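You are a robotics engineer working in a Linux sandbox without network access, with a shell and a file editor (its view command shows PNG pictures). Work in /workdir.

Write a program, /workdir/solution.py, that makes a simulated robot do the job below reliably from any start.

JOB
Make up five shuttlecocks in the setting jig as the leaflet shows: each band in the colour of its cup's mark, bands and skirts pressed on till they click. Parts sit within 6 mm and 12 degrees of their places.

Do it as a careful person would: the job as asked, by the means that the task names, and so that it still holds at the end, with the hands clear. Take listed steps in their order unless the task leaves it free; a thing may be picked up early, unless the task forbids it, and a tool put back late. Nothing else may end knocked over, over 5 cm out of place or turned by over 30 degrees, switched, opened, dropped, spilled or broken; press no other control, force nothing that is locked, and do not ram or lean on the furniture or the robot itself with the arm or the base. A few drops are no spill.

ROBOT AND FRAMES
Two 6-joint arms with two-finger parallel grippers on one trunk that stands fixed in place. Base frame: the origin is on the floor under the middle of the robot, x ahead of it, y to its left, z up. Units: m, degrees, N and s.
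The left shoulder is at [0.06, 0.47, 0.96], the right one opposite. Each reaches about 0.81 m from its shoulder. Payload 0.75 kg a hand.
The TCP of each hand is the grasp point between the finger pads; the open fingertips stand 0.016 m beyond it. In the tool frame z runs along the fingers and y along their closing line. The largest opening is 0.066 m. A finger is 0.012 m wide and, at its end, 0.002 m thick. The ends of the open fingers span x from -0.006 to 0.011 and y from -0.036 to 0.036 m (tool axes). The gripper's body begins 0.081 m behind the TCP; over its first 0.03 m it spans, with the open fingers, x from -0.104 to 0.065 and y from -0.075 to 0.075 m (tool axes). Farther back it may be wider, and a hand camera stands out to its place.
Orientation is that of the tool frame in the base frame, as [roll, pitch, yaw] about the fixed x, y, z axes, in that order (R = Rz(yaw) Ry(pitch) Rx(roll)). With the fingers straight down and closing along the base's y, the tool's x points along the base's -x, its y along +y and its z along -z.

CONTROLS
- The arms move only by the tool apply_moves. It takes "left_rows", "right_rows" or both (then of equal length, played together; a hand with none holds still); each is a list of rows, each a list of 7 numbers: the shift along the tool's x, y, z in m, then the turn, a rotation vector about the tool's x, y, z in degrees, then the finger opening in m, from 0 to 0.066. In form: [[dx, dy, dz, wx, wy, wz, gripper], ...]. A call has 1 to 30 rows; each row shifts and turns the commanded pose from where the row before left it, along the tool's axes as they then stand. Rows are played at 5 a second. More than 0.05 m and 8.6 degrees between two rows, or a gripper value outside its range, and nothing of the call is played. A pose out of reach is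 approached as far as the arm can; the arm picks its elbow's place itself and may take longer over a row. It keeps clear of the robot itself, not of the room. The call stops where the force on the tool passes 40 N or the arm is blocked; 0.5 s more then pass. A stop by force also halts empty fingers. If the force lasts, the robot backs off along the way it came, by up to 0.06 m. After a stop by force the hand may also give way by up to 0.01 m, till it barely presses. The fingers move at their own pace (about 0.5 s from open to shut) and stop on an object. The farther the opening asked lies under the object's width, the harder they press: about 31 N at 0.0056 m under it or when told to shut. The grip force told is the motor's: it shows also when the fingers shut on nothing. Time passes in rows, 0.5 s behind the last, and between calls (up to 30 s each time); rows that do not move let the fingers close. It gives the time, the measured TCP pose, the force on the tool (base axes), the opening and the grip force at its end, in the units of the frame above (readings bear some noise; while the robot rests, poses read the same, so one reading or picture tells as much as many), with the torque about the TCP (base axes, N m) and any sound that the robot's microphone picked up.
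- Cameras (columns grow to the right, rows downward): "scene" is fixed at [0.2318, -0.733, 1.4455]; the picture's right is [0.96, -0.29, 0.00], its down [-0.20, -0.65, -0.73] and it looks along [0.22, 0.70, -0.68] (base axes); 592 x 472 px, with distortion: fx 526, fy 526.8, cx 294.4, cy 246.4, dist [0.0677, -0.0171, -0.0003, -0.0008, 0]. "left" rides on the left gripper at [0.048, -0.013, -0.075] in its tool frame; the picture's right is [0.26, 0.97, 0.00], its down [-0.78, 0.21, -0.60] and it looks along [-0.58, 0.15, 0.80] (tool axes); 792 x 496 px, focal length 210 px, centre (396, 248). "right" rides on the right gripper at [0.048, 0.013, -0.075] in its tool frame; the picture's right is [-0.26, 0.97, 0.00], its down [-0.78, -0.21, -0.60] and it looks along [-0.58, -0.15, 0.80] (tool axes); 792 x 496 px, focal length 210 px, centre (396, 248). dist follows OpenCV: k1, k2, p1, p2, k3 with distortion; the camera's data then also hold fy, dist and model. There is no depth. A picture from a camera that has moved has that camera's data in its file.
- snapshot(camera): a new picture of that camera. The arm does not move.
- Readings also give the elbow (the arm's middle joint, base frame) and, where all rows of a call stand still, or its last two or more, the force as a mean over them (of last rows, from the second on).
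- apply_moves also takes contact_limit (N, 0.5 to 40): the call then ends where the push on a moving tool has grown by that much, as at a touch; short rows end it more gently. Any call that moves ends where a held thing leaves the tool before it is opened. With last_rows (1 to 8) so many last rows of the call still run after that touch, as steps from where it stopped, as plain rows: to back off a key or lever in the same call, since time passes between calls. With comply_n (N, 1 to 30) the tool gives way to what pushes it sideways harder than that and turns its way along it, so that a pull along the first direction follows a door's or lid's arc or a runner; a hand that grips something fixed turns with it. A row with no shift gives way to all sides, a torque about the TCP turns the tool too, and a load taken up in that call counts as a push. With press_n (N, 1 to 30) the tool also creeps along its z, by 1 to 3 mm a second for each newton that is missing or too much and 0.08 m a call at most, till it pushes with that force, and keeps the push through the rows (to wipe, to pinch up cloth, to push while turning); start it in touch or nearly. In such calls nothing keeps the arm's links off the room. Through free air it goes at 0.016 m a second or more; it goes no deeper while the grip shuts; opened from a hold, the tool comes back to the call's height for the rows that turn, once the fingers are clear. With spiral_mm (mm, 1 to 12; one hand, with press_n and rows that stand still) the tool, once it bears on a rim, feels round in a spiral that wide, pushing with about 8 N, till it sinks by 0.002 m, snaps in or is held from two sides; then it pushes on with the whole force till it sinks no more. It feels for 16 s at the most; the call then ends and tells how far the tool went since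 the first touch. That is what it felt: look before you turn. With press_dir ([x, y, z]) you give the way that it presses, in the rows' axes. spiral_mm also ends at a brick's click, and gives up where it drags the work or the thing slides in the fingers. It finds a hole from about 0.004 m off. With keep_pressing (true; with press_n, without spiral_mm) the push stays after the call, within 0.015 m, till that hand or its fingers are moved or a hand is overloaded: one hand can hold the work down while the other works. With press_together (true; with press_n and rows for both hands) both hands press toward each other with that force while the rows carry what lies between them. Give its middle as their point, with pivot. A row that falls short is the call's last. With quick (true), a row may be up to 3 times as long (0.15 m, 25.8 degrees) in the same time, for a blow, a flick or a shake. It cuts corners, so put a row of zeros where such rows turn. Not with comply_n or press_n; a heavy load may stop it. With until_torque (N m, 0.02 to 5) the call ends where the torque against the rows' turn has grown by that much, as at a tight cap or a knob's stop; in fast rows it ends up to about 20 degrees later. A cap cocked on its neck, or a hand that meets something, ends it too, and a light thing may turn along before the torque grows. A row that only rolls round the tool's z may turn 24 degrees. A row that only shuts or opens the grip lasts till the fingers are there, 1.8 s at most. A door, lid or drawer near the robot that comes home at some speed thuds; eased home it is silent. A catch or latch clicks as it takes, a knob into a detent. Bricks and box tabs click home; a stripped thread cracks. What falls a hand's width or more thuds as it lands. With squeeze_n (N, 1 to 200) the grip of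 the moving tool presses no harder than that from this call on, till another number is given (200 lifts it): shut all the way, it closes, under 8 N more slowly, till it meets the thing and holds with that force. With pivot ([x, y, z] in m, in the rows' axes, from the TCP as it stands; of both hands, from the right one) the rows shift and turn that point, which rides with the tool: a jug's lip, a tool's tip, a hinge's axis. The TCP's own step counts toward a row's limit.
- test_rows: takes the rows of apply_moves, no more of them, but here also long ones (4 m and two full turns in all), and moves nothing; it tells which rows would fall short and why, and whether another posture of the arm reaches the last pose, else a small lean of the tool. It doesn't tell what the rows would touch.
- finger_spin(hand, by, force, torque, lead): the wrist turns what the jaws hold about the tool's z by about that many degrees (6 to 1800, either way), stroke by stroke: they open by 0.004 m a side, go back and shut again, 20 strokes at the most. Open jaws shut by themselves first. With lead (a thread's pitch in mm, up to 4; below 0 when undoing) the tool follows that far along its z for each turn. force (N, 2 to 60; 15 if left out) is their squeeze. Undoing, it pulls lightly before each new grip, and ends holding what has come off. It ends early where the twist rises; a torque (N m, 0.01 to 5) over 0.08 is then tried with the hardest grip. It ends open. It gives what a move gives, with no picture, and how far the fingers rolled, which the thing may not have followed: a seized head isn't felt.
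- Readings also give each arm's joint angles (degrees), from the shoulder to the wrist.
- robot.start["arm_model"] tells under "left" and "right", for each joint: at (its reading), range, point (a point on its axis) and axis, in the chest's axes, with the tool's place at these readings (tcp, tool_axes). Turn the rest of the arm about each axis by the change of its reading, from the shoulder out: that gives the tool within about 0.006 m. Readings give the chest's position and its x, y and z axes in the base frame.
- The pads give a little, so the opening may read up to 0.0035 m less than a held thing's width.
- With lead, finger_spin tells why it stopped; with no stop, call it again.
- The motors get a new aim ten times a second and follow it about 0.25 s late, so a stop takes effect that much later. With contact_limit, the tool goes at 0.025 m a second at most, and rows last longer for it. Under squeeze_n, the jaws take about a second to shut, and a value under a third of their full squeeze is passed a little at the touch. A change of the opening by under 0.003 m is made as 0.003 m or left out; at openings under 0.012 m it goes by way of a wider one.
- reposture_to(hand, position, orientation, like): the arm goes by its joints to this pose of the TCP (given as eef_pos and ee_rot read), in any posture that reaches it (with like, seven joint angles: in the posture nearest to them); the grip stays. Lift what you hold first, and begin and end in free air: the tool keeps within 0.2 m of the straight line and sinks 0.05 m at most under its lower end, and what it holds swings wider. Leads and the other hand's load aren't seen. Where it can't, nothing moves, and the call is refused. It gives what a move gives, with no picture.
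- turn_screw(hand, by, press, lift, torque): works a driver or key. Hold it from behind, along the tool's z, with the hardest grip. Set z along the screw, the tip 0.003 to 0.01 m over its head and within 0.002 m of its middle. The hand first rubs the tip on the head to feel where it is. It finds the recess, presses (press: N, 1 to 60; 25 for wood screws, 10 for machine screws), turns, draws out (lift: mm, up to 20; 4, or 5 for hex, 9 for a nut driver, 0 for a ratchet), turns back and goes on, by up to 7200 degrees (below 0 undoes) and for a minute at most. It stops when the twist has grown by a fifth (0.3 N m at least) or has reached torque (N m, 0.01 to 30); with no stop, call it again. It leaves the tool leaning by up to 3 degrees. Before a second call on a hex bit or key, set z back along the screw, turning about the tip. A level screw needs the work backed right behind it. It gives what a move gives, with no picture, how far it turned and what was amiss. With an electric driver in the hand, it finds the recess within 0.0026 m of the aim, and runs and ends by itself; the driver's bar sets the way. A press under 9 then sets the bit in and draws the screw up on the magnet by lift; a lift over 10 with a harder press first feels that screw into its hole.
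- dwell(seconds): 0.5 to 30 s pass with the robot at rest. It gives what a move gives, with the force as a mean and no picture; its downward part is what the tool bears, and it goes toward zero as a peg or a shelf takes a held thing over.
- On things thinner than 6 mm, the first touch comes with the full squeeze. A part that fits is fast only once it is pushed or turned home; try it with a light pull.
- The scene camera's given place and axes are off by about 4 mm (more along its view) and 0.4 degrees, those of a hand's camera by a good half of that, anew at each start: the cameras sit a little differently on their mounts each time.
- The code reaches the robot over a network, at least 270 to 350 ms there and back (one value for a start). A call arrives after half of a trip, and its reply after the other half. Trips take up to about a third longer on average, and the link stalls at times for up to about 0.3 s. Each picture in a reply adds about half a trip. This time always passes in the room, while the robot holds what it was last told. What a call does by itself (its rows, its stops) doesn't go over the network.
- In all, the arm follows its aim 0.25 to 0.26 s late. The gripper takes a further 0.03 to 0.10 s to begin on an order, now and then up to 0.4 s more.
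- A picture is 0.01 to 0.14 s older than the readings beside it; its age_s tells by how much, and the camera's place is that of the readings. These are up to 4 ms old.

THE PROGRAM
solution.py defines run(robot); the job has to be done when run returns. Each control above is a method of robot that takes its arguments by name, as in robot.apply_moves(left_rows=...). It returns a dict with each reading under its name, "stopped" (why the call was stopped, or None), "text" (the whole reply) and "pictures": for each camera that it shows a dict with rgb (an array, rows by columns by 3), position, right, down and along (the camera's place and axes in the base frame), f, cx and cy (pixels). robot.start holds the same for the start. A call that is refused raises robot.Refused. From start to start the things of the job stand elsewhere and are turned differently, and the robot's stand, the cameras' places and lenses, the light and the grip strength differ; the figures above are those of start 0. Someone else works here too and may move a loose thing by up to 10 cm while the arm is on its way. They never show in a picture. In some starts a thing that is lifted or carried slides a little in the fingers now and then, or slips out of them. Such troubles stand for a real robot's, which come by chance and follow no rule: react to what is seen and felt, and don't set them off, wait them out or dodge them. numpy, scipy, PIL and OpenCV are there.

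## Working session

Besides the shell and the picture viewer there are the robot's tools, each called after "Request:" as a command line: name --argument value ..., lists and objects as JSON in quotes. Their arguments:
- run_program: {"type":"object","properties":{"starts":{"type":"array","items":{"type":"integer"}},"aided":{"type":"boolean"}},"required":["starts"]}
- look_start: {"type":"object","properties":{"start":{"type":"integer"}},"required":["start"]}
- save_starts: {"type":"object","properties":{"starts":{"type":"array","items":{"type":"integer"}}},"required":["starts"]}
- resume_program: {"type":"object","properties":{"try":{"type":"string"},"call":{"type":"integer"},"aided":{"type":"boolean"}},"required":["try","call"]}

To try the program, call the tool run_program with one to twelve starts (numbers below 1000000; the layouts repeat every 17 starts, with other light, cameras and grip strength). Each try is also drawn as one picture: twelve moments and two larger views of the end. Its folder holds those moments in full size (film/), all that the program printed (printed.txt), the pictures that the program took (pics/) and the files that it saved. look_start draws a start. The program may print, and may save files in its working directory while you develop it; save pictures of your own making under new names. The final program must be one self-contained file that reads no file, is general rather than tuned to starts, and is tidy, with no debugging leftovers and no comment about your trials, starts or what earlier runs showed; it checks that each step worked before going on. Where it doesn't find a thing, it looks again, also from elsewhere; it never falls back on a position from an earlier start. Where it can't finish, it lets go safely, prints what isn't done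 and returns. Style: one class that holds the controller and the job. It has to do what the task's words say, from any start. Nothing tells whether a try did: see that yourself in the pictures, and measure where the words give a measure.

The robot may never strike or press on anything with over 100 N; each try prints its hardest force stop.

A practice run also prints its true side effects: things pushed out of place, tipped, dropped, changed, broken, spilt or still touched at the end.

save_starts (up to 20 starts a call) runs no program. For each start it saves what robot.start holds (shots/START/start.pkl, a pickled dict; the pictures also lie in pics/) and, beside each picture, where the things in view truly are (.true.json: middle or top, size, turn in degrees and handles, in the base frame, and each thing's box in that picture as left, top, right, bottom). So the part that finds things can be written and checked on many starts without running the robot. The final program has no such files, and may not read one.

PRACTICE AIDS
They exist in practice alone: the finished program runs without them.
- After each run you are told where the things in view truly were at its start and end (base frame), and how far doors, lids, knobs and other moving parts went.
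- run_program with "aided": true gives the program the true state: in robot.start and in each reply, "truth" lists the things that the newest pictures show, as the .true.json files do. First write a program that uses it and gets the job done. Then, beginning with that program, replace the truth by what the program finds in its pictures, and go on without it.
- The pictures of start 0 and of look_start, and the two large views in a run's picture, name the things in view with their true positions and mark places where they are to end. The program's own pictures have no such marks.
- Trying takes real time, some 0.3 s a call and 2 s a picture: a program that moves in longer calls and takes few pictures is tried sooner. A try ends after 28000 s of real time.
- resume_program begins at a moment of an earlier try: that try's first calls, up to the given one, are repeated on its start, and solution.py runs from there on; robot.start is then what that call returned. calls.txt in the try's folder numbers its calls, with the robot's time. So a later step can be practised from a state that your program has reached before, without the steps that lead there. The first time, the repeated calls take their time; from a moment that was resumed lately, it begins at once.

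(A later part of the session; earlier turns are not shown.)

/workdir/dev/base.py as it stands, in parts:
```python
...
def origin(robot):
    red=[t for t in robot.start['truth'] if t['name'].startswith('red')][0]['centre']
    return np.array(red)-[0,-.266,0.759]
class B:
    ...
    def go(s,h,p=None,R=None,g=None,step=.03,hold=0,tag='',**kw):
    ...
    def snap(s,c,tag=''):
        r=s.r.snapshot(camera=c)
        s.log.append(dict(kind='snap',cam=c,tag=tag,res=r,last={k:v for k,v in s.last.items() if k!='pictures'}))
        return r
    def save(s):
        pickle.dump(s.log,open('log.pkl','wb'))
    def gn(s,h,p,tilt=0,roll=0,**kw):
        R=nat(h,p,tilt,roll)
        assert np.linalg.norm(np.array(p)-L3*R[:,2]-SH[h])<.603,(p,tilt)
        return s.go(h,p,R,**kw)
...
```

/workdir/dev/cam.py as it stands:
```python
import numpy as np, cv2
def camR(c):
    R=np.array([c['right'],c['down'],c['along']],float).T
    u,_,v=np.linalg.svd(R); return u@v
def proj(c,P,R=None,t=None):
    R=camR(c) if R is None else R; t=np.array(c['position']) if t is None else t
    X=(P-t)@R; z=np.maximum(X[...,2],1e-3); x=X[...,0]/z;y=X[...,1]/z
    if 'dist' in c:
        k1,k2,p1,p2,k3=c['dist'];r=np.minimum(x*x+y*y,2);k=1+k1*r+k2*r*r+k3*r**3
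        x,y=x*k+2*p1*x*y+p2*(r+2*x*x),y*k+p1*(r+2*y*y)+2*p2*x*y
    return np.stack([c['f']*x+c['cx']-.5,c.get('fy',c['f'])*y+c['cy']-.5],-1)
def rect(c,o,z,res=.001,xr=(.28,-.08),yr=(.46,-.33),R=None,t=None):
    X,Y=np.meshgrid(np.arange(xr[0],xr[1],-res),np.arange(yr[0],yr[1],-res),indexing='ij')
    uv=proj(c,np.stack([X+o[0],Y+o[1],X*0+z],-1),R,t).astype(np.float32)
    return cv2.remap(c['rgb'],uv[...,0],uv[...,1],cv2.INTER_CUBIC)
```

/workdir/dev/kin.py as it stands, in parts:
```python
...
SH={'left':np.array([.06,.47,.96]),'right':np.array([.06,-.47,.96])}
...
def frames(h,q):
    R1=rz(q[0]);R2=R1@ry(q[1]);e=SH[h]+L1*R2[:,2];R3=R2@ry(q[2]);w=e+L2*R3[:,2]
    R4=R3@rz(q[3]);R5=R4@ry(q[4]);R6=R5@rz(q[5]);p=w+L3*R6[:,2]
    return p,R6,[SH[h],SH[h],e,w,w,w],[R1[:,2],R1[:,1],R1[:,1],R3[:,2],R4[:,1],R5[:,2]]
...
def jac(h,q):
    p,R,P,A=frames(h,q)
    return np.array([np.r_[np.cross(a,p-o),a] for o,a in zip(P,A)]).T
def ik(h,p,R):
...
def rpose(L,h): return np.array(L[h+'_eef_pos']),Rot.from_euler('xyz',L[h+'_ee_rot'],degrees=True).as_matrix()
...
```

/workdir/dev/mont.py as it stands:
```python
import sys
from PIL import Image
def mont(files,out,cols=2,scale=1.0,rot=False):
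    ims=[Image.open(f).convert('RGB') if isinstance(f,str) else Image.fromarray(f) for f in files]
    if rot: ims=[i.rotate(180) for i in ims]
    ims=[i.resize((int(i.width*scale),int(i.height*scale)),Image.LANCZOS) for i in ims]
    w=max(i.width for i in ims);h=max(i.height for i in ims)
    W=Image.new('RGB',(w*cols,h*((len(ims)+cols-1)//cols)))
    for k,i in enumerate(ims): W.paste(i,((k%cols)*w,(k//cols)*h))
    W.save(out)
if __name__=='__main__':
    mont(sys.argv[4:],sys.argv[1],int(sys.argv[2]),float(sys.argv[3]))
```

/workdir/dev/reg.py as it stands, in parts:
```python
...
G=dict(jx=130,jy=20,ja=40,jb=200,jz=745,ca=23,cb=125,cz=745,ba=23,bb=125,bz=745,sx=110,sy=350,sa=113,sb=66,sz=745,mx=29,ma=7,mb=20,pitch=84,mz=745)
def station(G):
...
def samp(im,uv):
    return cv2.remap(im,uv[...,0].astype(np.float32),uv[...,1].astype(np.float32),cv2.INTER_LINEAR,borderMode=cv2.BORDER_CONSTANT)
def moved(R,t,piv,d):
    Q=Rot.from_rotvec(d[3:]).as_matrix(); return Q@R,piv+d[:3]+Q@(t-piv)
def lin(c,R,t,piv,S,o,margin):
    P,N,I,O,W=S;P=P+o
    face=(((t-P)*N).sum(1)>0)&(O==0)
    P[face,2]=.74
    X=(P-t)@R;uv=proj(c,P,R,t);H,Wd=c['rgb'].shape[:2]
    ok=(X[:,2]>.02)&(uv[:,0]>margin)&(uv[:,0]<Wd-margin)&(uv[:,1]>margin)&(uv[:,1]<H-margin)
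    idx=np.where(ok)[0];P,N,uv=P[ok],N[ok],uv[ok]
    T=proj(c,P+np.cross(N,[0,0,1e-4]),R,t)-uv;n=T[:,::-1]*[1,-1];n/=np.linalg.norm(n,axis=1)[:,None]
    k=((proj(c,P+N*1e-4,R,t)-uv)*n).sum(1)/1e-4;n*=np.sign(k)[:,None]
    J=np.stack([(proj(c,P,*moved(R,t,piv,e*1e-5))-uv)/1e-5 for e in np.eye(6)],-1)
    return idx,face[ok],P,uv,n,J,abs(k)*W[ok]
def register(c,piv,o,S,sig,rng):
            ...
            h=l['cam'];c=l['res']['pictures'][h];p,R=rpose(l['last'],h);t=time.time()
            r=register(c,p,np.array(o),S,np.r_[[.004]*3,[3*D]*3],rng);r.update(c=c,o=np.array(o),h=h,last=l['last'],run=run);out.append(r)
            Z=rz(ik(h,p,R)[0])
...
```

```bash
cd /workdir; cat > dev/ba2.py <<'E'
from reg import *
import pickle,reg
out=pickle.load(open('/workdir/dev/reg.pkl','rb'));rng=np.random.default_rng(0)
out=[r for r in out if len(r['res'])>80]
def circ(r,C,rad,feat,L=4,n=40,thr=8):
    c=r['c'];R,t=moved(camR(c),np.array(c['position']),rpose(r['last'],r['h'])[0],r['d'])
    a=np.arange(n)*2*np.pi/n;E=np.c_[np.cos(a),np.sin(a),0*a];P=r['o']+C+rad*E
    if np.linalg.norm(P[0]-t)>.22 or ((P-t)@R[:,2]).min()<.02: return None
    uv=proj(c,P,R,t);T=np.roll(uv,-1,0)-np.roll(uv,1,0);N=T[:,::-1]*[1,-1];N/=np.linalg.norm(N,axis=1)[:,None];N*=np.sign(((uv-uv.mean(0))*N).sum(1))[:,None]
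    s=np.arange(-L,L+.1,.25);f=samp(feat,uv[:,None]+s[None,:,None]*N[:,None]);g=f[:,:-8]-f[:,8:];b=g.argmax(1)
    ok=(g.max(1)>thr)&(b>0)&(b<g.shape[1]-1)&(uv>8).all(1)&(uv<[784,488]).all(1)
    if ok.sum()<n*.9: return None
    return E[ok],(uv+N*s[b+4][:,None])[ok],N[ok]
G.update(jn=740,jo=0,tn=740,to=0,tan=10,hole=5,lb=0)
K=list(G)
def res(r,G,S,d):
    c=r['c'];P=S[0][r['idx']]+r['o'];j=S[2][r['idx']]==2;f=r['face']
    P[f&j,2]=G['jn']/1000;P[f&~j,2]=G['tn']/1000;P+=S[1][r['idx']]*(f*np.where(j,G['jo'],G['to']))[:,None]/1000
    pose=moved(camR(c),np.array(c['position']),rpose(r['last'],r['h'])[0],d)
    e=[((proj(c,P,*pose)-r['pt'])*r['n']).sum(1)+G['lb']*(S[2][r['idx']]==3)]
    for C,k,(E,pt,N) in r['circ']: e.append(((proj(c,r['o']+C+G[k]/1000*E,*pose)-pt)*N).sum(1))
    return np.concatenate(e)
for outer in range(3):
    for r in out:
        im=cv2.GaussianBlur(r['c']['rgb'].astype(np.float32),(0,0),.7);r['circ']=[]
        for k in range(5):
            C=np.array([0,.024+.048*k,.7688]);z=circ(r,C,G['tan']/1000,im[...,0]-im[...,2],L=5 if outer==0 else 3)
            if z: r['circ'].append((C,'tan',z))
    for it in range(5):
        S=station(G);Gs=[{**G,k:G[k]+.01} for k in K];Ss=[station(g) for g in Gs];n=len(K);H=np.eye(n)*.1;g=np.zeros(n);al=[]
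        keep=[]
        for r in out:
            e=res(r,G,S,r['d']);w=1/(1+(e/(.4 if outer else 1.5))**2);al+=list(e)
            A=np.array([(res(r,g_,s,r['d'])-e)/.01 for g_,s in zip(Gs,Ss)]).T
            B=np.array([(res(r,G,S,r['d']+v*1e-6)-e)/1e-6 for v in np.eye(6)]).T
            V=np.linalg.inv(B.T@(B*w[:,None])+np.eye(6));W=A.T@(B*w[:,None])
            H+=A.T@(A*w[:,None])-W@V@W.T;g+=A.T@(w*e)-W@V@(B.T@(w*e));keep.append((V,W,B.T@(w*e)))
        x=-np.linalg.solve(H,g)
        for r,(V,W,b) in zip(out,keep): r['d']=r['d']-V@(b+W.T@x)
        for k,v in zip(K,x):G[k]+=v
    print(sum(len(r['circ']) for r in out),np.median(np.abs(al)),{k:round(float(v),2) for k,v in G.items()})
pickle.dump(out,open('/workdir/dev/reg2.pkl','wb'))
E
cd dev; python3 ba2.py
```

```text
18 0.1601659050930787 {'jx': 130.3, 'jy': 20.04, 'ja': 39.88, 'jb': 199.96, 'jz': 746.4, 'ca': 24.05, 'cb': 125.14, 'cz': 744.37, 'ba': 23.95, 'bb': 125.08, 'bz': 744.14, 'sx': 110.25, 'sy': 350.32, 'sa': 114.16, 'sb': 66.37, 'sz': 743.99, 'mx': 29.11, 'ma': 6.9, 'mb': 19.94, 'pitch': 84.06, 'mz': 747.18, 'jn': 744.89, 'jo': 0.03, 'tn': 739.83, 'to': -0.34, 'tan': 11.01, 'hole': 5.0, 'lb': -0.04}
30 0.14524605314273728 {'jx': 130.32, 'jy': 20.0, 'ja': 39.9, 'jb': 200.03, 'jz': 746.53, 'ca': 24.1, 'cb': 125.15, 'cz': 744.27, 'ba': 23.97, 'bb': 125.05, 'bz': 744.2, 'sx': 110.21, 'sy': 350.41, 'sa': 114.18, 'sb': 66.25, 'sz': 744.34, 'mx': 29.09, 'ma': 6.9, 'mb': 19.93, 'pitch': 84.09, 'mz': 747.31, 'jn': 745.02, 'jo': 0.0, 'tn': 739.91, 'to': -0.26, 'tan': 11.09, 'hole': 5.0, 'lb': -0.03}
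30 0.14651478320538602 {'jx': 130.3, 'jy': 20.0, 'ja': 39.9, 'jb': 200.01, 'jz': 746.54, 'ca': 24.11, 'cb': 125.14, 'cz': 744.26, 'ba': 23.97, 'bb': 125.04, 'bz': 744.22, 'sx': 110.17, 'sy': 350.37, 'sa': 114.15, 'sb': 66.21, 'sz': 744.41, 'mx': 29.09, 'ma': 6.9, 'mb': 19.93, 'pitch': 84.08, 'mz': 747.32, 'jn': 745.04, 'jo': 0.0, 'tn': 739.91, 'to': -0.26, 'tan': 11.09, 'hole': 5.0, 'lb': -0.03}
```

```bash
cd /workdir/dev; sed -i 's/^G=dict.*/G=dict(jx=130,jy=20,ja=39.9,jb=199.9,jz=746.1,ca=24,cb=125,cz=744,ba=24,bb=125,bz=744,sx=110,sy=350,sa=114,sb=66,sz=744,mx=29,ma=6.9,mb=19.9,pitch=84,mz=746.9)/; s/    P\[face,2\]=.74$/    P[face,2]=np.where(I[face]==2,.7446,.7403)/; s/np.r_\[\[.004\]\*3/np.r_[[.006]*3/' reg.py; python3 reg.py > /dev/null; cat > em.py <<'E'
from reg import *
import pickle,itertools
out=pickle.load(open('/workdir/dev/reg.pkl','rb'))
def feats(h,q,mode):
    p,R,P,A=frames(h,q);J=jac(h,q)
    F=[J[:,i] for i in range(6)]
    F+=[np.r_[R[:,i],0,0,0]*.1 for i in range(3)]
    if 't' in mode:F+=[np.r_[0,0,0,R[:,i]] for i in range(2)]
    if 'b' in mode:F+=[np.r_[np.eye(3)[i]*.1,0,0,0] for i in range(3)]+[np.r_[np.cross(np.eye(3)[i],p-SH[h]),np.eye(3)[i]] for i in range(2)]
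    if 'w' in mode:F+=[np.r_[np.eye(3)[i]*.1,0,0,0] for i in range(3)]+[np.r_[0,0,0,np.eye(3)[i]] for i in range(3)]
    if 'g' in mode:
        ms=[(.8,(P[1]+P[2])/2,1),(1.2,(P[2]+P[3])/2,2),(1.,P[3]+.1*R[:,2],5)]
        for j in (1,2,4):
            tau=sum(m*np.cross(c-P[j],[0,0,-9.8])@A[j] for m,c,k in ms if k>=j);F.append(J[:,j]*tau)
    return np.array(F).T
for key,g in itertools.groupby(out,lambda r:(r['run'],r['h'])):
    g=[r for r in g if len(r['res'])>90];h=key[1]
    Q=[ik(h,*rpose(r['last'],h)) for r in g];Y=np.array([r['d'] for r in g])
    for mode in ('','g','t','tg','w','wg','bg','tgb'):
        F=np.array([feats(h,q,mode) for q in Q]);W=np.array([np.linalg.inv(np.linalg.cholesky(r['cov']+np.diag([.0005]*3+[.2*D]*3)**2)) for r in g])
        A=(W@F).reshape(-1,F.shape[2]);b=(W@Y[...,None]).ravel();w=np.ones(len(b))
        for it in range(8):
            x=np.linalg.solve(A.T@(A*w[:,None])+np.eye(A.shape[1])*100,A.T@(w*b));w=1/(1+((b-A@x)/2)**2)
        e=Y-F@x
        print(key[0][9:],h[0],mode.ljust(3),np.median(abs(e),0)*1.48*([1000]*3+[1/D]*3),(x/D).round(1))
    print('  sd',np.median([np.sqrt(np.diag(r['cov'])) for r in g],0)*([1000]*3+[1/D]*3), np.median([np.median(abs(r['res'])) for r in g]))
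E
python3 em.py
```

```text
1 l     [0.58 0.55 0.55 0.08 0.22 0.08] [-0.1 -0.4  0.3 -0.3 -0.3  2.3  0.6 -0.5  1.6]
1 l g   [0.66 0.38 0.67 0.09 0.26 0.08] [-0.1  0.1  0.1 -0.3 -0.4  2.3  0.8 -0.5  1.  -0.   0.   0. ]
1 l t   [0.51 0.36 0.57 0.13 0.17 0.09] [-0.1 -0.3  0.3 -0.1  0.3  2.2 -0.7 -0.7  1.5  0.2 -0.6]
1 l tg  [0.54 0.42 0.68 0.09 0.21 0.09] [-0.1  0.1  0.1 -0.1  0.3  2.1 -0.7 -0.7  1.   0.2 -0.7 -0.   0.   0. ]
1 l w   [0.5  0.13 0.51 0.06 0.14 0.08] [-0.1 -0.4  0.   0.  -0.6  2.3  1.  -0.8  0.6 -0.9  0.  -1.7  0.1  0.6  0.1]
1 l wg  [0.47 0.13 0.58 0.07 0.17 0.08] [-0.1 -0.2  0.   0.  -0.6  2.3  1.  -0.7  0.5 -0.9 -0.  -1.7  0.1  0.6  0.1 -0.  -0.  -0.1]
1 l bg  [0.32 0.17 0.2  0.09 0.12 0.08] [-0.  -0.8  0.1  0.  -0.1  2.3  0.4 -0.8  0.1 -0.3 -0.2 -1.2  0.1  0.7  0.  -0.  -0.2]
1 l tgb [0.28 0.19 0.19 0.07 0.09 0.06] [-0.  -0.8  0.2 -0.   0.1  2.3 -0.  -0.6  0.1 -0.1 -0.3 -0.2 -0.2 -1.3  0.   0.7  0.  -0.  -0.2]
  sd [0.29 0.26 0.27 0.08 0.18 0.04] 0.1652153954941368
1 r     [0.44 3.28 1.17 0.13 0.46 0.11] [ 0.2 -0.5  0.7  1.6 -3.4 -1.1  1.9  1.2 -0.6]
1 r g   [0.55 2.37 0.84 0.23 0.51 0.09] [ 0.2 -1.8  1.   1.5 -3.4 -1.1  1.3  1.2  1.3  0.1  0.1  0.1]
1 r t   [0.46 3.11 1.2  0.16 0.4  0.11] [ 0.2 -0.5  0.7  1.5 -2.8 -1.1  0.6  1.4 -0.5 -0.1 -0.6]
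1 r tg  [0.55 2.35 0.84 0.25 0.56 0.12] [ 0.2 -1.8  1.   1.4 -2.9 -1.   0.3  1.3  1.3 -0.1 -0.5  0.1  0.1  0.1]
1 r w   [0.55 0.26 1.03 0.04 0.35 0.03] [-0.2 -0.  -1.   0.9 -2.8 -1.5  0.1 -0.9 -0.1 -7.9 -0.3 -2.7  0.1  0.8 -0.3]
1 r wg  [0.4  0.35 0.8  0.1  0.25 0.03] [-0.3  1.2 -1.6  1.  -3.  -1.5  0.3 -1.1 -0.7 -8.4 -0.3 -1.4  0.1  0.8 -0.2 -0.1  0.1 -0.3]
1 r bg  [0.26 0.15 0.35 0.06 0.37 0.03] [-0.4 -0.  -1.   1.1 -2.6 -1.5 -0.7 -0.6  0.1 -7.4 -0.3 -1.1  0.1  0.6 -0.   0.  -0. ]
1 r tgb [0.22 0.17 0.34 0.06 0.36 0.03] [-0.4 -0.  -1.   1.1 -3.  -1.4  0.2 -0.7  0.2 -0.1  0.4 -7.5 -0.2 -0.9  0.   0.6 -0.   0.  -0. ]
  sd [0.28 0.21 0.27 0.07 0.15 0.04] 0.15476990005967112
11 l     [0.63 0.84 0.51 0.17 0.29 0.13] [-1.5  0.2  0.5  4.6 -2.  -0.9 -0.6 -0.8  0.9]
11 l g   [0.84 0.64 0.36 0.11 0.3  0.13] [-1.5 -0.6  0.9  4.6 -1.9 -1.  -0.7 -0.8  1.8  0.  -0.1  0.3]
11 l t   [0.78 0.79 0.51 0.15 0.29 0.09] [-1.6  0.2  0.5  4.3 -1.6 -0.8 -1.3 -0.2  0.9 -0.3 -0.3]
11 l tg  [0.99 0.57 0.35 0.12 0.26 0.09] [-1.6 -0.5  0.9  4.3 -1.7 -0.8 -1.2 -0.2  1.7 -0.3 -0.2  0.  -0.1  0.2]
11 l w   [0.44 0.28 0.4  0.13 0.27 0.1 ] [-1.5  0.5 -0.1  4.4 -1.6 -0.4 -0.6  3.3  1.  -2.9 -2.5  0.3 -0.  -0.3  0.5]
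11 l wg  [0.32 0.23 0.43 0.12 0.22 0.1 ] [-1.6 -0.2  0.4  4.4 -1.3 -0.3 -0.9  3.1  0.2 -2.6 -2.4 -2.  -0.  -0.2  0.6  0.  -0.1 -0.3]
11 l bg  [0.38 0.3  0.32 0.16 0.22 0.11] [-1.5  0.3  0.1  4.4 -1.6 -0.9 -0.5  2.7  0.8 -3.1 -2.5 -1.2  0.1 -0.3  0.  -0.1 -0.1]
11 l tgb [0.39 0.3  0.33 0.16 0.23 0.09] [-1.5  0.2  0.2  4.4 -1.2 -0.9 -1.2  2.8  0.8 -0.1 -0.4 -3.1 -2.5 -1.3  0.1 -0.2  0.  -0.1 -0.1]
  sd [0.24 0.25 0.25 0.08 0.15 0.04] 0.1505428809062942
11 r     [0.74 1.05 1.11 0.09 0.32 0.12] [-1.1 -0.2  0.3  4.6 -1.9  1.1  6.  -0.3 -1.5]
11 r g   [0.83 1.14 0.91 0.16 0.3  0.12] [-1.1 -0.4  0.2  4.6 -2.   1.   5.6 -0.2 -1.5  0.   0.1 -0.4]
11 r t   [0.76 1.   1.13 0.14 0.26 0.06] [-1.1 -0.2  0.3  4.5  0.7  1.1  0.9 -0.1 -1.4 -0.1 -2.5]
11 r tg  [0.94 1.2  0.93 0.19 0.3  0.07] [-1.1 -0.4  0.3  4.5  0.5  1.1  0.9 -0.  -1.4 -0.1 -2.4  0.   0.1 -0.4]
11 r w   [0.3  0.14 0.54 0.09 0.3  0.07] [-1.3 -0.1 -0.2  4.2 -1.3  0.5  2.4  0.2 -0.4 -3.6 -2.2 -0.6  0.6  0.3 -0.5]
11 r wg  [0.22 0.17 0.63 0.1  0.26 0.07] [-1.3  0.7 -0.5  4.2 -1.4  0.5  2.5 -0.  -0.9 -3.9 -2.   0.4  0.6  0.2 -0.5 -0.   0.  -0.2]
11 r bg  [0.16 0.15 0.29 0.07 0.18 0.07] [-1.4  0.9 -0.4  4.4 -1.8  0.8  3.2  0.1 -0.6 -3.7 -2.1  0.8  0.4  0.  -0.  -0.  -0.1]
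11 r tgb [0.15 0.08 0.3  0.07 0.17 0.03] [-1.4  0.8 -0.4  4.4 -0.4  0.9  0.5  0.1 -0.6 -0.1 -1.4 -3.8 -2.   0.9  0.3  0.1 -0.   0.  -0.1]
  sd [0.24 0.2  0.29 0.06 0.15 0.03] 0.15199592938168321
3 l     [0.51 0.8  0.65 0.18 0.12 0.09] [ 1.4  0.8 -0.8 -3.   2.3  0.1  0.   0.3 -1.7]
3 l g   [0.28 0.97 0.39 0.19 0.12 0.08] [ 1.4  1.4 -0.8 -3.   2.4  0.1  0.5  0.2 -2.  -0.  -0.1  0. ]
3 l t   [0.47 0.81 0.65 0.18 0.11 0.07] [ 1.4  0.8 -0.8 -2.8  2.3  0.   0.   0.  -1.7  0.2 -0. ]
3 l tg  [0.25 0.97 0.41 0.17 0.11 0.07] [ 1.4  1.3 -0.8 -2.9  2.3  0.   0.6 -0.  -2.   0.1  0.1 -0.  -0.1  0.1]
3 l w   [0.19 0.33 0.13 0.09 0.18 0.09] [ 0.9  0.1  0.1 -2.7  2.4 -0.6  1.4 -0.6 -1.3  4.6  0.8 -0.1 -0.3 -0.3 -0.1]
3 l wg  [0.2  0.35 0.14 0.06 0.13 0.08] [ 0.9  0.3  0.1 -2.7  2.5 -0.6  1.4 -0.5 -1.9  4.6  0.7 -0.4 -0.3 -0.3 -0.1 -0.  -0.  -0.3]
3 l bg  [0.29 0.3  0.18 0.08 0.11 0.08] [ 0.9  0.6  0.1 -2.8  2.1 -0.5  2.2 -0.1 -2.   4.5  0.7 -0.4 -0.2 -0.2 -0.  -0.  -0.3]
3 l tgb [0.26 0.32 0.16 0.07 0.11 0.1 ] [ 0.9  0.6  0.  -2.8  3.3 -0.5 -0.3 -0.3 -1.9  0.1 -1.2  4.4  0.7 -0.3 -0.1 -0.3 -0.  -0.  -0.3]
  sd [0.32 0.19 0.24 0.07 0.17 0.04] 0.14854836839880958
3 r     [0.81 0.99 0.66 0.13 0.53 0.14] [ 0.4  0.3 -0.5 -1.7  2.4 -1.3 -2.2 -2.   0.7]
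3 r g   [0.51 0.96 0.61 0.14 0.53 0.14] [ 0.5  0.8 -0.8 -1.7  2.3 -1.3 -2.5 -2.1 -0.1 -0.   0.1 -0.1]
3 r t   [0.78 0.83 0.67 0.12 0.51 0.07] [ 0.5  0.3 -0.5 -2.   1.3 -1.   0.  -1.8  0.7 -0.3  1.2]
3 r tg  [0.58 1.11 0.6  0.12 0.52 0.07] [ 0.5  0.8 -0.8 -2.   1.1 -1.  -0.1 -1.8 -0.2 -0.3  1.2 -0.   0.1 -0.1]
3 r w   [0.38 0.19 0.57 0.08 0.45 0.06] [ 0.8  0.1 -0.3 -2.   2.  -1.4  1.5 -1.9 -1.1  3.9  1.1 -0.9 -0.   0.7 -0.5]
3 r wg  [0.32 0.21 0.52 0.09 0.48 0.06] [ 0.8  0.3 -0.5 -2.   2.1 -1.5  1.3 -2.  -1.7  3.9  1.2 -1.1 -0.   0.7 -0.6 -0.   0.  -0.4]
3 r bg  [0.33 0.14 0.42 0.18 0.46 0.1 ] [ 0.7 -0.5 -0.3 -1.9  2.6 -0.9  0.8 -1.8 -2.   4.3  1.6 -1.2 -0.4  0.6 -0.   0.  -0.4]
3 r tgb [0.41 0.14 0.51 0.17 0.42 0.07] [ 0.7 -0.5 -0.4 -2.   2.5 -0.8  0.9 -1.8 -1.9 -0.2  0.1  4.2  1.7 -1.  -0.5  0.6 -0.   0.  -0.4]
  sd [0.33 0.21 0.28 0.07 0.15 0.05] 0.14062638718676318
```

```bash
cd /workdir
cat dev/kin.py dev/base.py > solution.py; cat >> solution.py <<'E'
def run(robot):
    b=B(robot); o=origin(robot)
    try:
        pr=np.array([.36,-.14,.86]);pl=np.array([.28,.035,.88])
        b.gn('right',pr+[0,0,.1]);b.gn('right',pr);b.gn('left',pl+[0,.05,.1],30);b.gn('left',pl,30)
        for g in(.066,.05,.035,.02,.0):
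            b.go('right',g=g,hold=2);b.snap('right','own')
            b.go('left',g=g,hold=2);b.snap('left','own')
        b.go('left',g=.066,hold=2);b.go('right',g=.066,hold=2)
        for roll in(-160,-135,-110,-90,-70,-45,-20,0,20,45,70,90,110,135,160):
            b.gn('right',pr,0,roll,hold=1);b.snap('right','tt');b.snap('left','tt')
    finally: b.save()
E
```

```text
(no output)
```

Request:
run_program --starts '[5]' --aided true

```text
start 5: the program ran to its end; ended at 77 s after 71 calls; force stops 0; side effects: none; picture: runs/008_start5/film.png
truly, at the start (base frame, m): blank cork middle [0.335, 0.166, 0.757], turned -90.0 degrees; setting cone middle [0.594, -0.219, 0.775], turned -132.0 degrees; blank cork middle [0.335, 0.118, 0.757], turned -90.0 degrees; setting cone middle [0.589, -0.084, 0.775], turned -122.0 degrees; blank cork middle [0.335, 0.07, 0.757], turned -90.0 degrees; setting cone middle [0.458, -0.313, 0.775], turned 16.0 degrees; blank cork middle [0.335, 0.022, 0.757], turned -90.0 degrees; setting cone middle [0.63, -0.401, 0.775], turned -116.0 degrees; blank cork middle [0.335, -0.026, 0.757], turned -90.0 degrees; setting cone middle [0.496, -0.247, 0.775], turned -17.0 degrees; green speed band middle [0.335, -0.22, 0.759], turned 90.0 degrees; glued skirt middle [0.4, 0.258, 0.781], turned 90.0 degrees; blue speed band middle [0.335, -0.124, 0.759], turned 90.0 degrees; glued skirt middle [0.49, 0.258, 0.781], turned 90.0 degrees; red speed band middle [0.335, -0.316, 0.759], turned 90.0 degrees; glued skirt middle [0.355, 0.342, 0.781], turned 90.0 degrees
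truly, at the end (base frame, m): blank cork middle [0.335, 0.166, 0.757], turned -90.0 degrees; setting cone middle [0.594, -0.219, 0.775], turned -132.0 degrees; blank cork middle [0.335, 0.118, 0.757], turned -90.0 degrees; setting cone middle [0.589, -0.084, 0.775], turned -122.0 degrees; blank cork middle [0.335, 0.07, 0.757], turned -90.0 degrees; setting cone middle [0.458, -0.313, 0.775], turned 16.0 degrees; blank cork middle [0.335, 0.022, 0.757], turned -90.0 degrees; setting cone middle [0.63, -0.401, 0.775], turned -116.0 degrees; blank cork middle [0.335, -0.026, 0.757], turned -90.0 degrees; setting cone middle [0.496, -0.247, 0.775], turned -17.0 degrees; green speed band middle [0.335, -0.22, 0.759], turned 90.0 degrees; glued skirt middle [0.4, 0.258, 0.781], turned 90.0 degrees; blue speed band middle [0.335, -0.124, 0.759], turned 90.0 degrees; glued skirt middle [0.49, 0.258, 0.781], turned 90.0 degrees; red speed band middle [0.335, -0.316, 0.759], turned 90.0 degrees; glued skirt middle [0.355, 0.342, 0.781], turned 90.0 degrees
, 1.5, 2.9] w 0.0 25.1 None []
 l t=28.5 dq [-0.22  0.1  -0.21  1.35  0.02 -1.14] pos [280.5  34.  880.4] err [ 0.5 -1.   0.4] F [-2.2, 7.3, 2.0] w 0.0 25.1 None []
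 l t=30.9 dq [-0.22  0.07 -0.17  1.22 -0.   -0.93] pos [280.3  34.1 880.4] err [ 0.3 -0.9  0.4] F [-3.0, 6.4, 1.7] w 0.0659 0.0 None []
 r t=32.9 dq [-0.02 -0.53  0.34 -0.23 -0.1   0.02] pos [ 360.1 -141.1  862.6] err [ 0.1 -1.1  2.6] F [1.3, 0.5, 2.7] w 0.0659 0.0 None []
 r t=38.1 dq [ 0.06 -0.25  0.05 -0.29  0.08  0.43] pos [ 360.2 -140.4  861.7] err [ 0.2 -0.4  1.7] F [-6.8, -7.3, -0.7] w 0.0659 0.2 None []
 r t=40.9 dq [ 0.04 -0.19 -0.01 -0.4  -0.02 -0.14] pos [ 361.  -140.3  861.5] err [ 1.  -0.3  1.5] F [-3.8, -5.2, 0.1] w 0.0659 0.0 None []
 r t=43.7 dq [ 0.02 -0.12 -0.04 -0.17 -0.   -0.47] pos [ 360.6 -139.9  861.1] err [0.6 0.1 1.1] F [-6.6, -7.3, 0.9] w 0.0659 0.1 None []
 r t=46.3 dq [ 0.05 -0.13 -0.02 -0.34 -0.15 -0.36] pos [ 361.1 -139.8  861.1] err [1.1 0.2 1.1] F [-0.3, 0.5, 1.4] w 0.0659 0.2 None []
 r t=48.8 dq [ 0.04 -0.05 -0.26 -0.33  0.1   0.02] pos [ 361.4 -139.5  861.6] err [1.4 0.5 1.6] F [-5.0, -5.0, 0.5] w 0.0659 0.0 None []
 r t=51.5 dq [ 0.04 -0.09 -0.13 -0.32 -0.06  0.02] pos [ 361.3 -139.6  861.3] err [1.3 0.4 1.3] F [-2.9, -3.5, 0.3] w 0.0659 0.2 None []
 r t=54.4 dq [ 0.02 -0.1  -0.13 -0.36  0.22  0.22] pos [ 360.8 -140.5  861.4] err [ 0.8 -0.5  1.4] F [0.5, -1.8, 0.3] w 0.0659 0.0 None []
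 r t=57.0 dq [ 0.02 -0.05 -0.2  -0.23 -0.05 -0.05] pos [ 361.4 -139.3  861.3] err [1.4 0.7 1.3] F [2.5, 2.8, 1.2] w 0.0659 0.0 None []
 r t=59.5 dq [ 0.02 -0.09 -0.14 -0.26 -0.12 -0.13] pos [ 361.4 -139.4  861.3] err [1.4 0.6 1.3] F [-2.4, -2.2, 1.1] w 0.0659 0.1 None []
 r t=62.3 dq [ 0.01 -0.09 -0.12 -0.24 -0.14 -0.04] pos [ 361.4 -139.4  861.3] err [1.4 0.6 1.3] F [-1.3, -1.6, 0.5] w 0.0659 0.1 None []
 r t=65.1 dq [ 0.01 -0.06 -0.19 -0.24 -0.05  0.06] pos [ 361.4 -139.4  861.3] err [1.4 0.6 1.3] F [0.1, 0.0, -0.2] w 0.0659 0.0 None []
 r t=67.7 dq [ 0.03 -0.04 -0.22 -0.23  0.15 -0.34] pos [ 360.9 -139.7  861.3] err [0.9 0.3 1.3] F [-4.9, -5.4, 0.1] w 0.0659 0.0 None []
 r t=70.3 dq [ 0.02 -0.05 -0.22 -0.26 -0.07 -0.03] pos [ 361.6 -139.2  861.4] err [1.6 0.8 1.4] F [-1.4, -3.2, 0.6] w 0.0659 0.0 None []
 r t=73.0 dq [ 0.01 -0.02 -0.27 -0.24  0.08  0.06] pos [ 361.4 -139.4  861.4] err [1.4 0.6 1.4] F [-2.3, -2.8, -0.5] w 0.0659 0.0 None []
 r t=75.8 dq [ 0.03 -0.01 -0.28 -0.28  0.1  -0.21] pos [ 361.4 -139.4  861.4] err [1.4 0.6 1.4] F [-0.7, -0.3, 0.2] w 0.0659 0.1 None []
```

```bash
cd /workdir; cat > dev/z.py <<'E'
import sys; sys.path.insert(0,'/workdir/dev')
from cam import *; from mont import mont
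import pickle
def L(r): return [l['res']['pictures'][l['cam']]['rgb'] for l in pickle.load(open(f'/workdir/runs/{r}/log.pkl','rb')) if l['kind']=='snap']
a=L('008_start5')
g=lambda x:(255*(x/255)**.55).astype(np.uint8)
mont([g(a[11+2*k][200:496,240:540]) for k in(0,3,5,7,9,11)],'/workdir/pics/a.png',3,1.8)
E
python3 dev/z.py
```

```text
(no output)
```

View /workdir/pics/a.png

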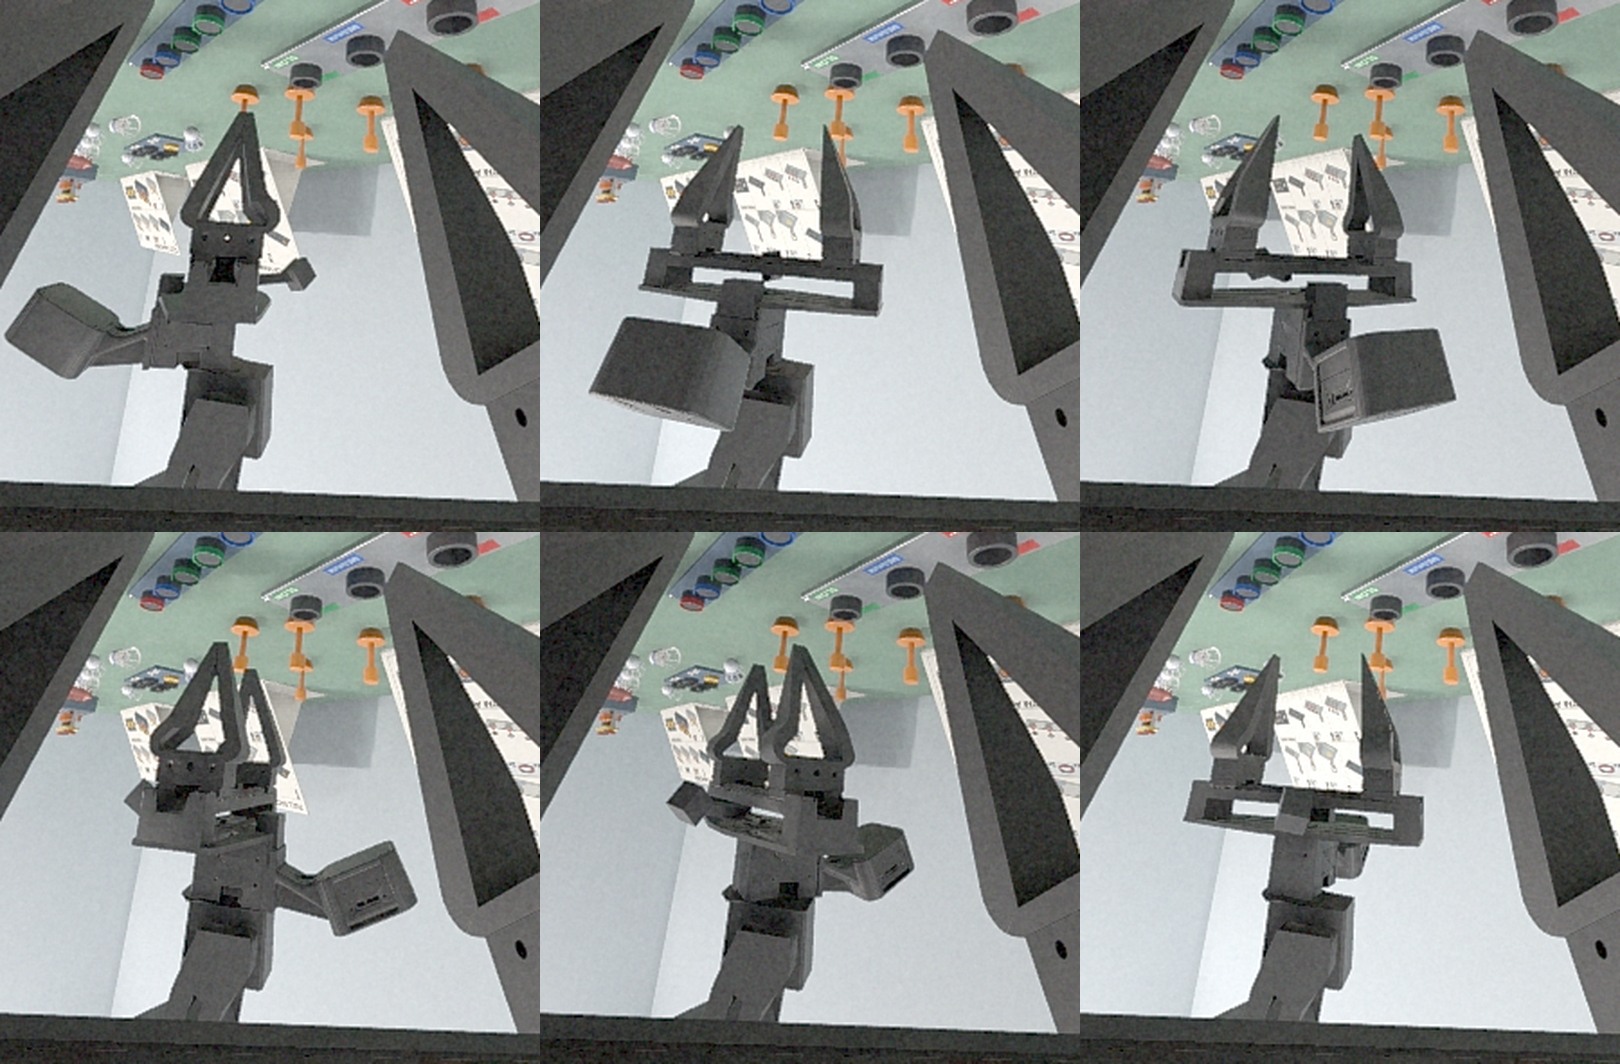

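```bash
cd /workdir/dev; cat > carve.py <<'E'
from reg import *
from mont import mont
import pickle
log=[l for l in pickle.load(open('/workdir/runs/008_start5/log.pkl','rb')) if l['kind']=='snap' and l['tag']=='tt']
o=np.array([.335,-.05,0]);S=station(G);rng=np.random.default_rng(0);V=[]
for a,b in zip(log[::2],log[1::2]):
    rr=[register(l['res']['pictures'][l['cam']],rpose(l['last'],l['cam'])[0],o,S,np.r_[[.006]*3,[3*D]*3],rng) for l in(a,b)]
    print([(r['d']*([1000]*3+[1/D]*3)).round(1) for r in rr],[len(r['res']) for r in rr])
    V.append((a,b,rr))
dl=np.median([v[2][1]['d'] for v in V],0)
g=np.stack(np.meshgrid(np.arange(-125,80.),np.arange(-90,91.),np.arange(-170,30.),indexing='ij'),-1).astype(np.float32)/1000
cnt=np.zeros(g.shape[:3],np.uint8)
for a,b,rr in V:
    if len(rr[0]['res'])<60: continue
    c=b['res']['pictures']['left'];R,t=moved(camR(c),np.array(c['position']),rpose(b['last'],'left')[0],dl)
    p,Q=rpose(a['last'],'right');Q,p=moved(Q,p,p,rr[0]['d'])
    br=cv2.GaussianBlur(c['rgb'].max(2).astype(np.float32),(0,0),.6)
    for i in range(len(g)):
        cnt[i]+=samp(br,proj(c,g[i]@Q.T+p,R,t))>100
occ=cnt<=1
ims=[]
for ax,lab,lo in((1,'x',-125),(0,'y',-90)):
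    m=np.clip(occ.sum(ax).T*25,0,200).astype(np.uint8);im=cv2.cvtColor(cv2.resize(255-m,None,fx=4,fy=4,interpolation=0),8)
    for z in range(-170,30,10): cv2.line(im,(0,(z+170)*4+2),(2000,(z+170)*4+2),(255,150,150));cv2.putText(im,str(z),(0,(z+170)*4),0,.4,(255,0,0))
    for x in range(-120,100,10): cv2.line(im,((x-lo)*4+2,0),((x-lo)*4+2,800),(255,150,150));cv2.putText(im,str(x),((x-lo)*4,795),0,.4,(255,0,0))
    ims.append(im)
mont(ims,'/workdir/pics/a.png')
E
python3 carve.py
```

```text
[array([ 2.8, -2.8, -1.4, -1. ,  0.7,  1.5]), array([-5.3, -5.3,  0.6, -0.5, -2.8, -2.6])] [151, 200]
[array([ 3.1, -3.8, -1.7, -1.1,  0.6,  1.5]), array([-5.3, -5.5,  0.7, -0.4, -2.8, -2.5])] [280, 197]
[array([ 2.5, -4.5, -1.7, -1.2,  0.4,  1.5]), array([-5.3, -5.5,  0.6, -0.4, -2.8, -2.5])] [331, 203]
[array([ 2.4, -4.8, -1.3, -1.3,  0.5,  1.5]), array([-5.2, -5.4,  0.7, -0.4, -2.7, -2.6])] [260, 199]
[array([ 2. , -5.3, -1.8, -1.3,  0.6,  1.6]), array([-5.2, -5.7,  0.7, -0.4, -2.7, -2.5])] [283, 198]
[array([ 1.5, -6. , -1.5, -1.3,  0.8,  1.5]), array([-5.3, -5.7,  0.5, -0.4, -2.8, -2.5])] [314, 201]
[array([ 1. , -5.7, -1.7, -1.3,  1. ,  1.6]), array([-5.3, -5.3,  0.6, -0.5, -2.8, -2.6])] [277, 199]
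[array([ 0.3, -5.7, -1.8, -1.3,  1. ,  1.6]), array([-5.4, -5.5,  0.5, -0.5, -2.8, -2.5])] [238, 198]
[array([ 0.1, -4.9, -1.6, -1.3,  1.1,  1.5]), array([-5.4, -5.4,  0.6, -0.5, -2.8, -2.6])] [211, 199]
[array([ 0.1, -3.7, -1.4, -1.3,  1.3,  1.5]), array([-5.3, -5.4,  0.8, -0.5, -2.7, -2.6])] [219, 203]
[array([-0.7, -3. , -2. , -1.2,  0.9,  1.5]), array([-5.3, -5.5,  0.7, -0.5, -2.7, -2.5])] [216, 205]
[array([-0.4, -2.6, -1.8, -1. ,  0.9,  1.5]), array([-5.4, -5.4,  0.6, -0.5, -2.8, -2.6])] [178, 192]
[array([ 0.4, -2.7, -1.8, -0.9,  1. ,  1.6]), array([-5.3, -5.5,  0.8, -0.4, -2.7, -2.6])] [168, 197]
[array([ 0.5, -2.3, -1.8, -1. ,  0.7,  1.6]), array([-5.4, -5.6,  0.7, -0.4, -2.7, -2.5])] [160, 204]
[array([ 1.5, -1.9, -1.7, -1. ,  0.7,  1.6]), array([-5.3, -5.5,  0.6, -0.4, -2.8, -2.5])] [187, 201]
```

View /workdir/pics/a.png

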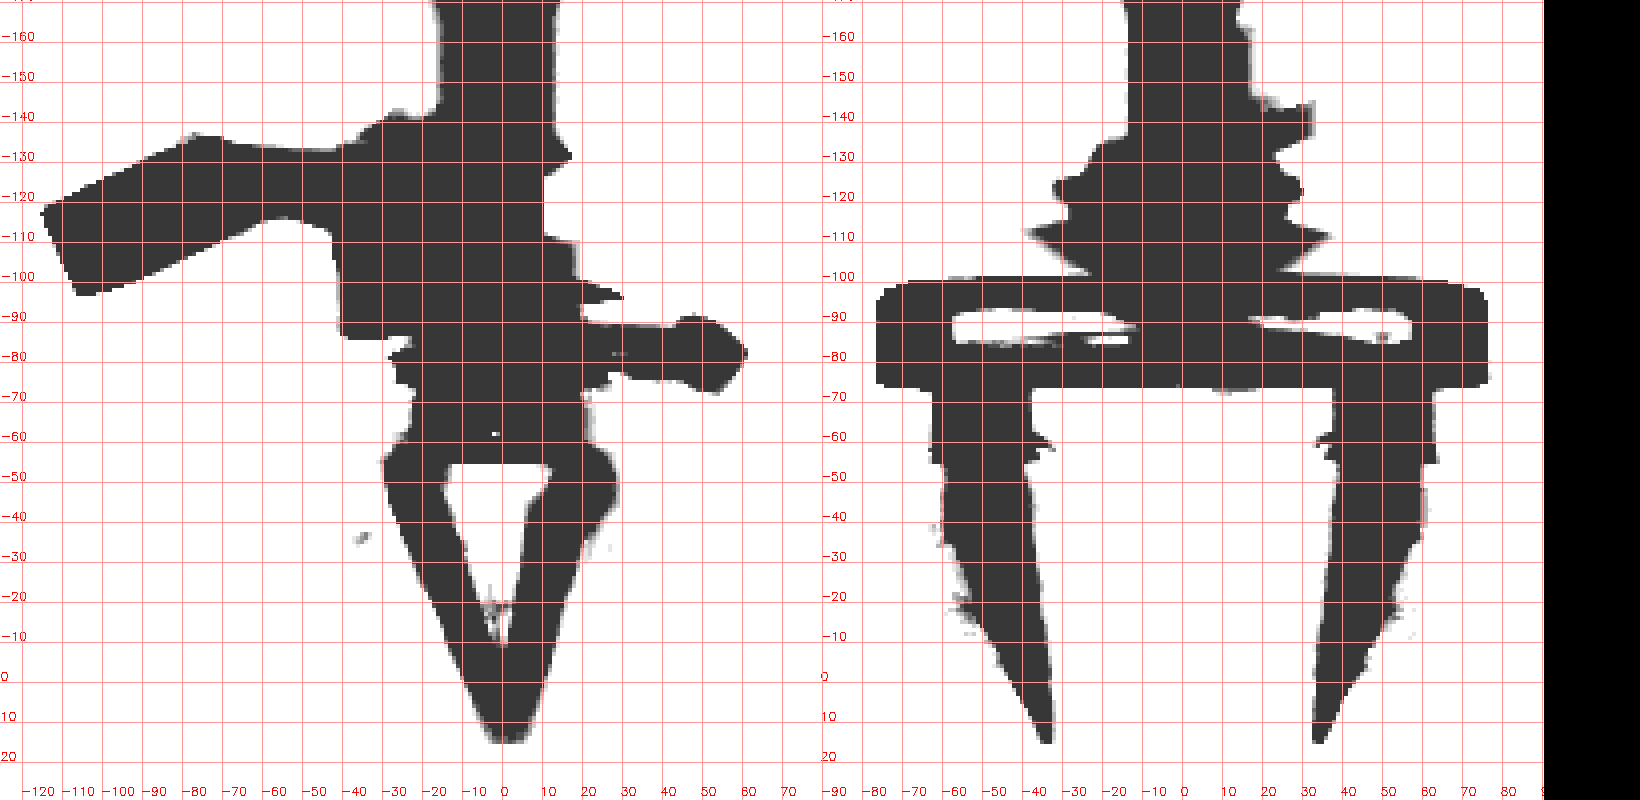

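```bash
cd /workdir/dev
cat > fing.py <<'E'
from reg import *
from mont import mont
import pickle,glob
from scipy.optimize import least_squares
imgs=[];gi=0;mounts={}
for f in sorted(glob.glob('/workdir/shots/*/start.pkl')):
    d=pickle.load(open(f,'rb'))
    for h in('left','right'):
        c=d['pictures'][h];p,R=rpose(d,h);mounts.setdefault(h,[]).append((R.T@camR(c),R.T@(c['position']-p)));imgs.append(dict(c=c,h=h,w=.066,g=gi));gi+=1
for h in mounts: mounts[h]=(Rot.from_matrix([m[0] for m in mounts[h]]).mean().as_matrix(),np.mean([m[1] for m in mounts[h]],0));print(mounts[h][0].round(4).tolist(),mounts[h][1]*1000)
for l in pickle.load(open('/workdir/runs/008_start5/log.pkl','rb')):
    if l['kind']=='snap' and l['tag']=='own':h=l['cam'];imgs.append(dict(c=l['res']['pictures'][h],h=h,w=l['last'][h+'_width'],g=gi+(h=='left')))
gi+=2
for l in pickle.load(open('/workdir/runs/004_start1/log.pkl','rb')):
    if l['kind']=='snap' and l['tag']=='band':h=l['cam'];imgs.append(dict(c=l['res']['pictures'][h],h=h,w=l['last'][h+'_width'],g=gi))
gi+=1
V0=np.array([[-2.5,0,16],[-27,5.5,-50],[7.5,0,16],[7.5,2,16],[17,21,-25]]);V=V0.copy();SEG=[(0,1,.05,.9,24),(0,2,.25,.75,4),(3,4,.1,.9,16)]
M=np.zeros((gi,6))
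def pts(V,w):
    P,T=[],[]
    for s in(1,-1):
        U=(V+[0,w*500,0])*[1,s,1]/1000
        for a,b,u0,u1,n in SEG:
            for u in np.linspace(u0,u1,n):P.append(U[a]+u*(U[b]-U[a]));T.append((U[b]-U[a])*s*(1 if b==1 else -1))
    return np.array(P),np.array(T)
def pose(i,m): R,t=mounts[i['h']];return Rot.from_rotvec(m[3:]*D).as_matrix()@R,t+m[:3]/1000
for L in(14,8,4,3,3):
    for i in imgs:
        P,T=pts(V,i['w']);uv=proj(i['c'],P,*pose(i,M[i['g']]));t=proj(i['c'],P+T*.01,*pose(i,M[i['g']]))-uv;n=t[:,::-1]*[-1,1];n/=np.linalg.norm(n,axis=1)[:,None]
        br=cv2.GaussianBlur(i['c']['rgb'].mean(2).astype(np.float32),(0,0),.7);s=np.arange(-L-2,L+2.1,.25);f=samp(br,uv[:,None]+s[None,:,None]*n[:,None])
        g=(f[:,12:-4]-f[:,4:-12])*(f[:,:-16]<60);b=g.argmax(1);i['ok']=g.max(1)>12;i['pt']=uv+n*s[b+8][:,None];i['n']=n
    def res(i,V,m): return (((proj(i['c'],pts(V,i['w'])[0],*pose(i,m))-i['pt'])*i['n']).sum(1))[i['ok']]
    for it in range(3):
        n=15+6*gi;sg=np.r_[[1.]*15,np.tile([2,2,2,.25,.25,.25],gi)];sg[[2,8,11]]=.2;H=np.diag(sg**-2.);g=np.r_[(V-V0).ravel(),M.ravel()]/sg**2;al=[]
        for i in imgs:
            m=M[i['g']];e=res(i,V,m);w=4/(1+(e/(L/8))**2);al+=list(e)
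            J=np.array([(res(i,V+v.reshape(5,3)*.01,m)-e)/.01 for v in np.eye(15)]+[(res(i,V,m+v*.01)-e)/.01 for v in np.eye(6)]).T
            ix=np.r_[0:15,15+6*i['g']+np.arange(6)];H[np.ix_(ix,ix)]+=J.T@(J*w[:,None]);g[ix]+=J.T@(w*e)
        x=-np.linalg.solve(H,g);V=V+x[:15].reshape(5,3);M+=x[15:].reshape(-1,6)
    print(L,np.median(np.abs(al)),V.round(2).tolist(),M.mean(0),M.std(0))
print(M[-3:],[(i['w'],round(float(np.median(res(i,V,M[i['g']]))),2)) for i in imgs[-14:]])
ims=[]
for i in (imgs[0],imgs[3],imgs[-10],imgs[-7],imgs[-2],imgs[-1]):
    im=cv2.resize((255*(i['c']['rgb'][150:450,200:600]/255)**.6).astype(np.uint8),None,fx=1.5,fy=1.5)
    for u in proj(i['c'],pts(V,i['w'])[0],*pose(i,M[i['g']])):cv2.circle(im,tuple(int(round(v)) for v in (u-[200,150]+.5)*1.5-.5),1,(255,0,0),-1)
    ims.append(im)
mont(ims,'/workdir/pics/a.png',3)
E
time python3 fing.py
```

```text
[[0.2559, -0.7758, -0.5767], [0.9667, 0.2053, 0.1527], [-0.0001, -0.5966, 0.8025]] [ 47.6  -12.25 -74.87]
[[-0.2561, -0.7758, -0.5767], [0.9667, -0.2055, -0.1529], [0.0001, -0.5966, 0.8026]] [ 47.58  11.98 -74.36]
14 0.2118226659452015 [[-2.02, 0.03, 16.08], [-23.74, 5.87, -47.42], [7.71, 0.02, 16.26], [8.05, 1.36, 15.87], [17.35, 19.36, -28.19]] [-0.25  0.3  -0.23 -0.04 -0.01 -0.04] [2.09 1.5  2.2  0.16 0.18 0.25]
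8 0.16751301506489835 [[-1.79, -0.03, 15.93], [-25.02, 6.25, -50.67], [7.21, 0.19, 16.36], [8.13, 1.32, 16.0], [16.88, 18.58, -25.87]] [-0.15  0.36 -0.29 -0.03 -0.   -0.02] [2.13 1.64 2.29 0.13 0.13 0.15]
4 0.18786462207462185 [[-1.77, -0.03, 15.96], [-25.26, 6.37, -50.69], [7.2, 0.12, 16.25], [8.04, 1.8, 16.01], [16.83, 18.83, -25.82]] [-0.13  0.37 -0.21 -0.02 -0.   -0.02] [2.14 1.64 2.3  0.13 0.12 0.12]
3 0.20631852656067828 [[-1.73, -0.06, 15.96], [-25.3, 6.39, -50.51], [7.34, 0.08, 16.19], [8.01, 1.94, 16.0], [16.68, 19.32, -25.74]] [-0.13  0.37 -0.13 -0.02 -0.   -0.02] [2.14 1.61 2.28 0.13 0.11 0.11]
3 0.2138319473819846 [[-1.74, -0.06, 15.97], [-25.4, 6.44, -50.51], [7.4, 0.06, 16.16], [7.97, 2.09, 16.01], [16.59, 19.62, -25.7]] [-0.12  0.37 -0.12 -0.02 -0.   -0.02] [2.15 1.62 2.27 0.13 0.11 0.11]
[[ 1.19  0.11 -0.16  0.13  0.26  0.08]
 [ 0.15  0.7  -2.15 -0.13  0.02 -0.14]
 [-1.87  0.25  1.47  0.06 -0.02 -0.17]] [(0.0659, -0.02), (0.0659, 0.01), (0.05, -0.04), (0.05, 0.01), (0.035, -0.01), (0.035, 0.0), (0.02, 0.05), (0.02, -0.0), (0.0, 1.25), (0.0, 1.19), (0.066, 0.01), (0.066, -0.01), (0.0301, -0.01), (0.0, 1.14)]
real	0m16.375s
user	0m16.436s
sys	0m0.100s
```

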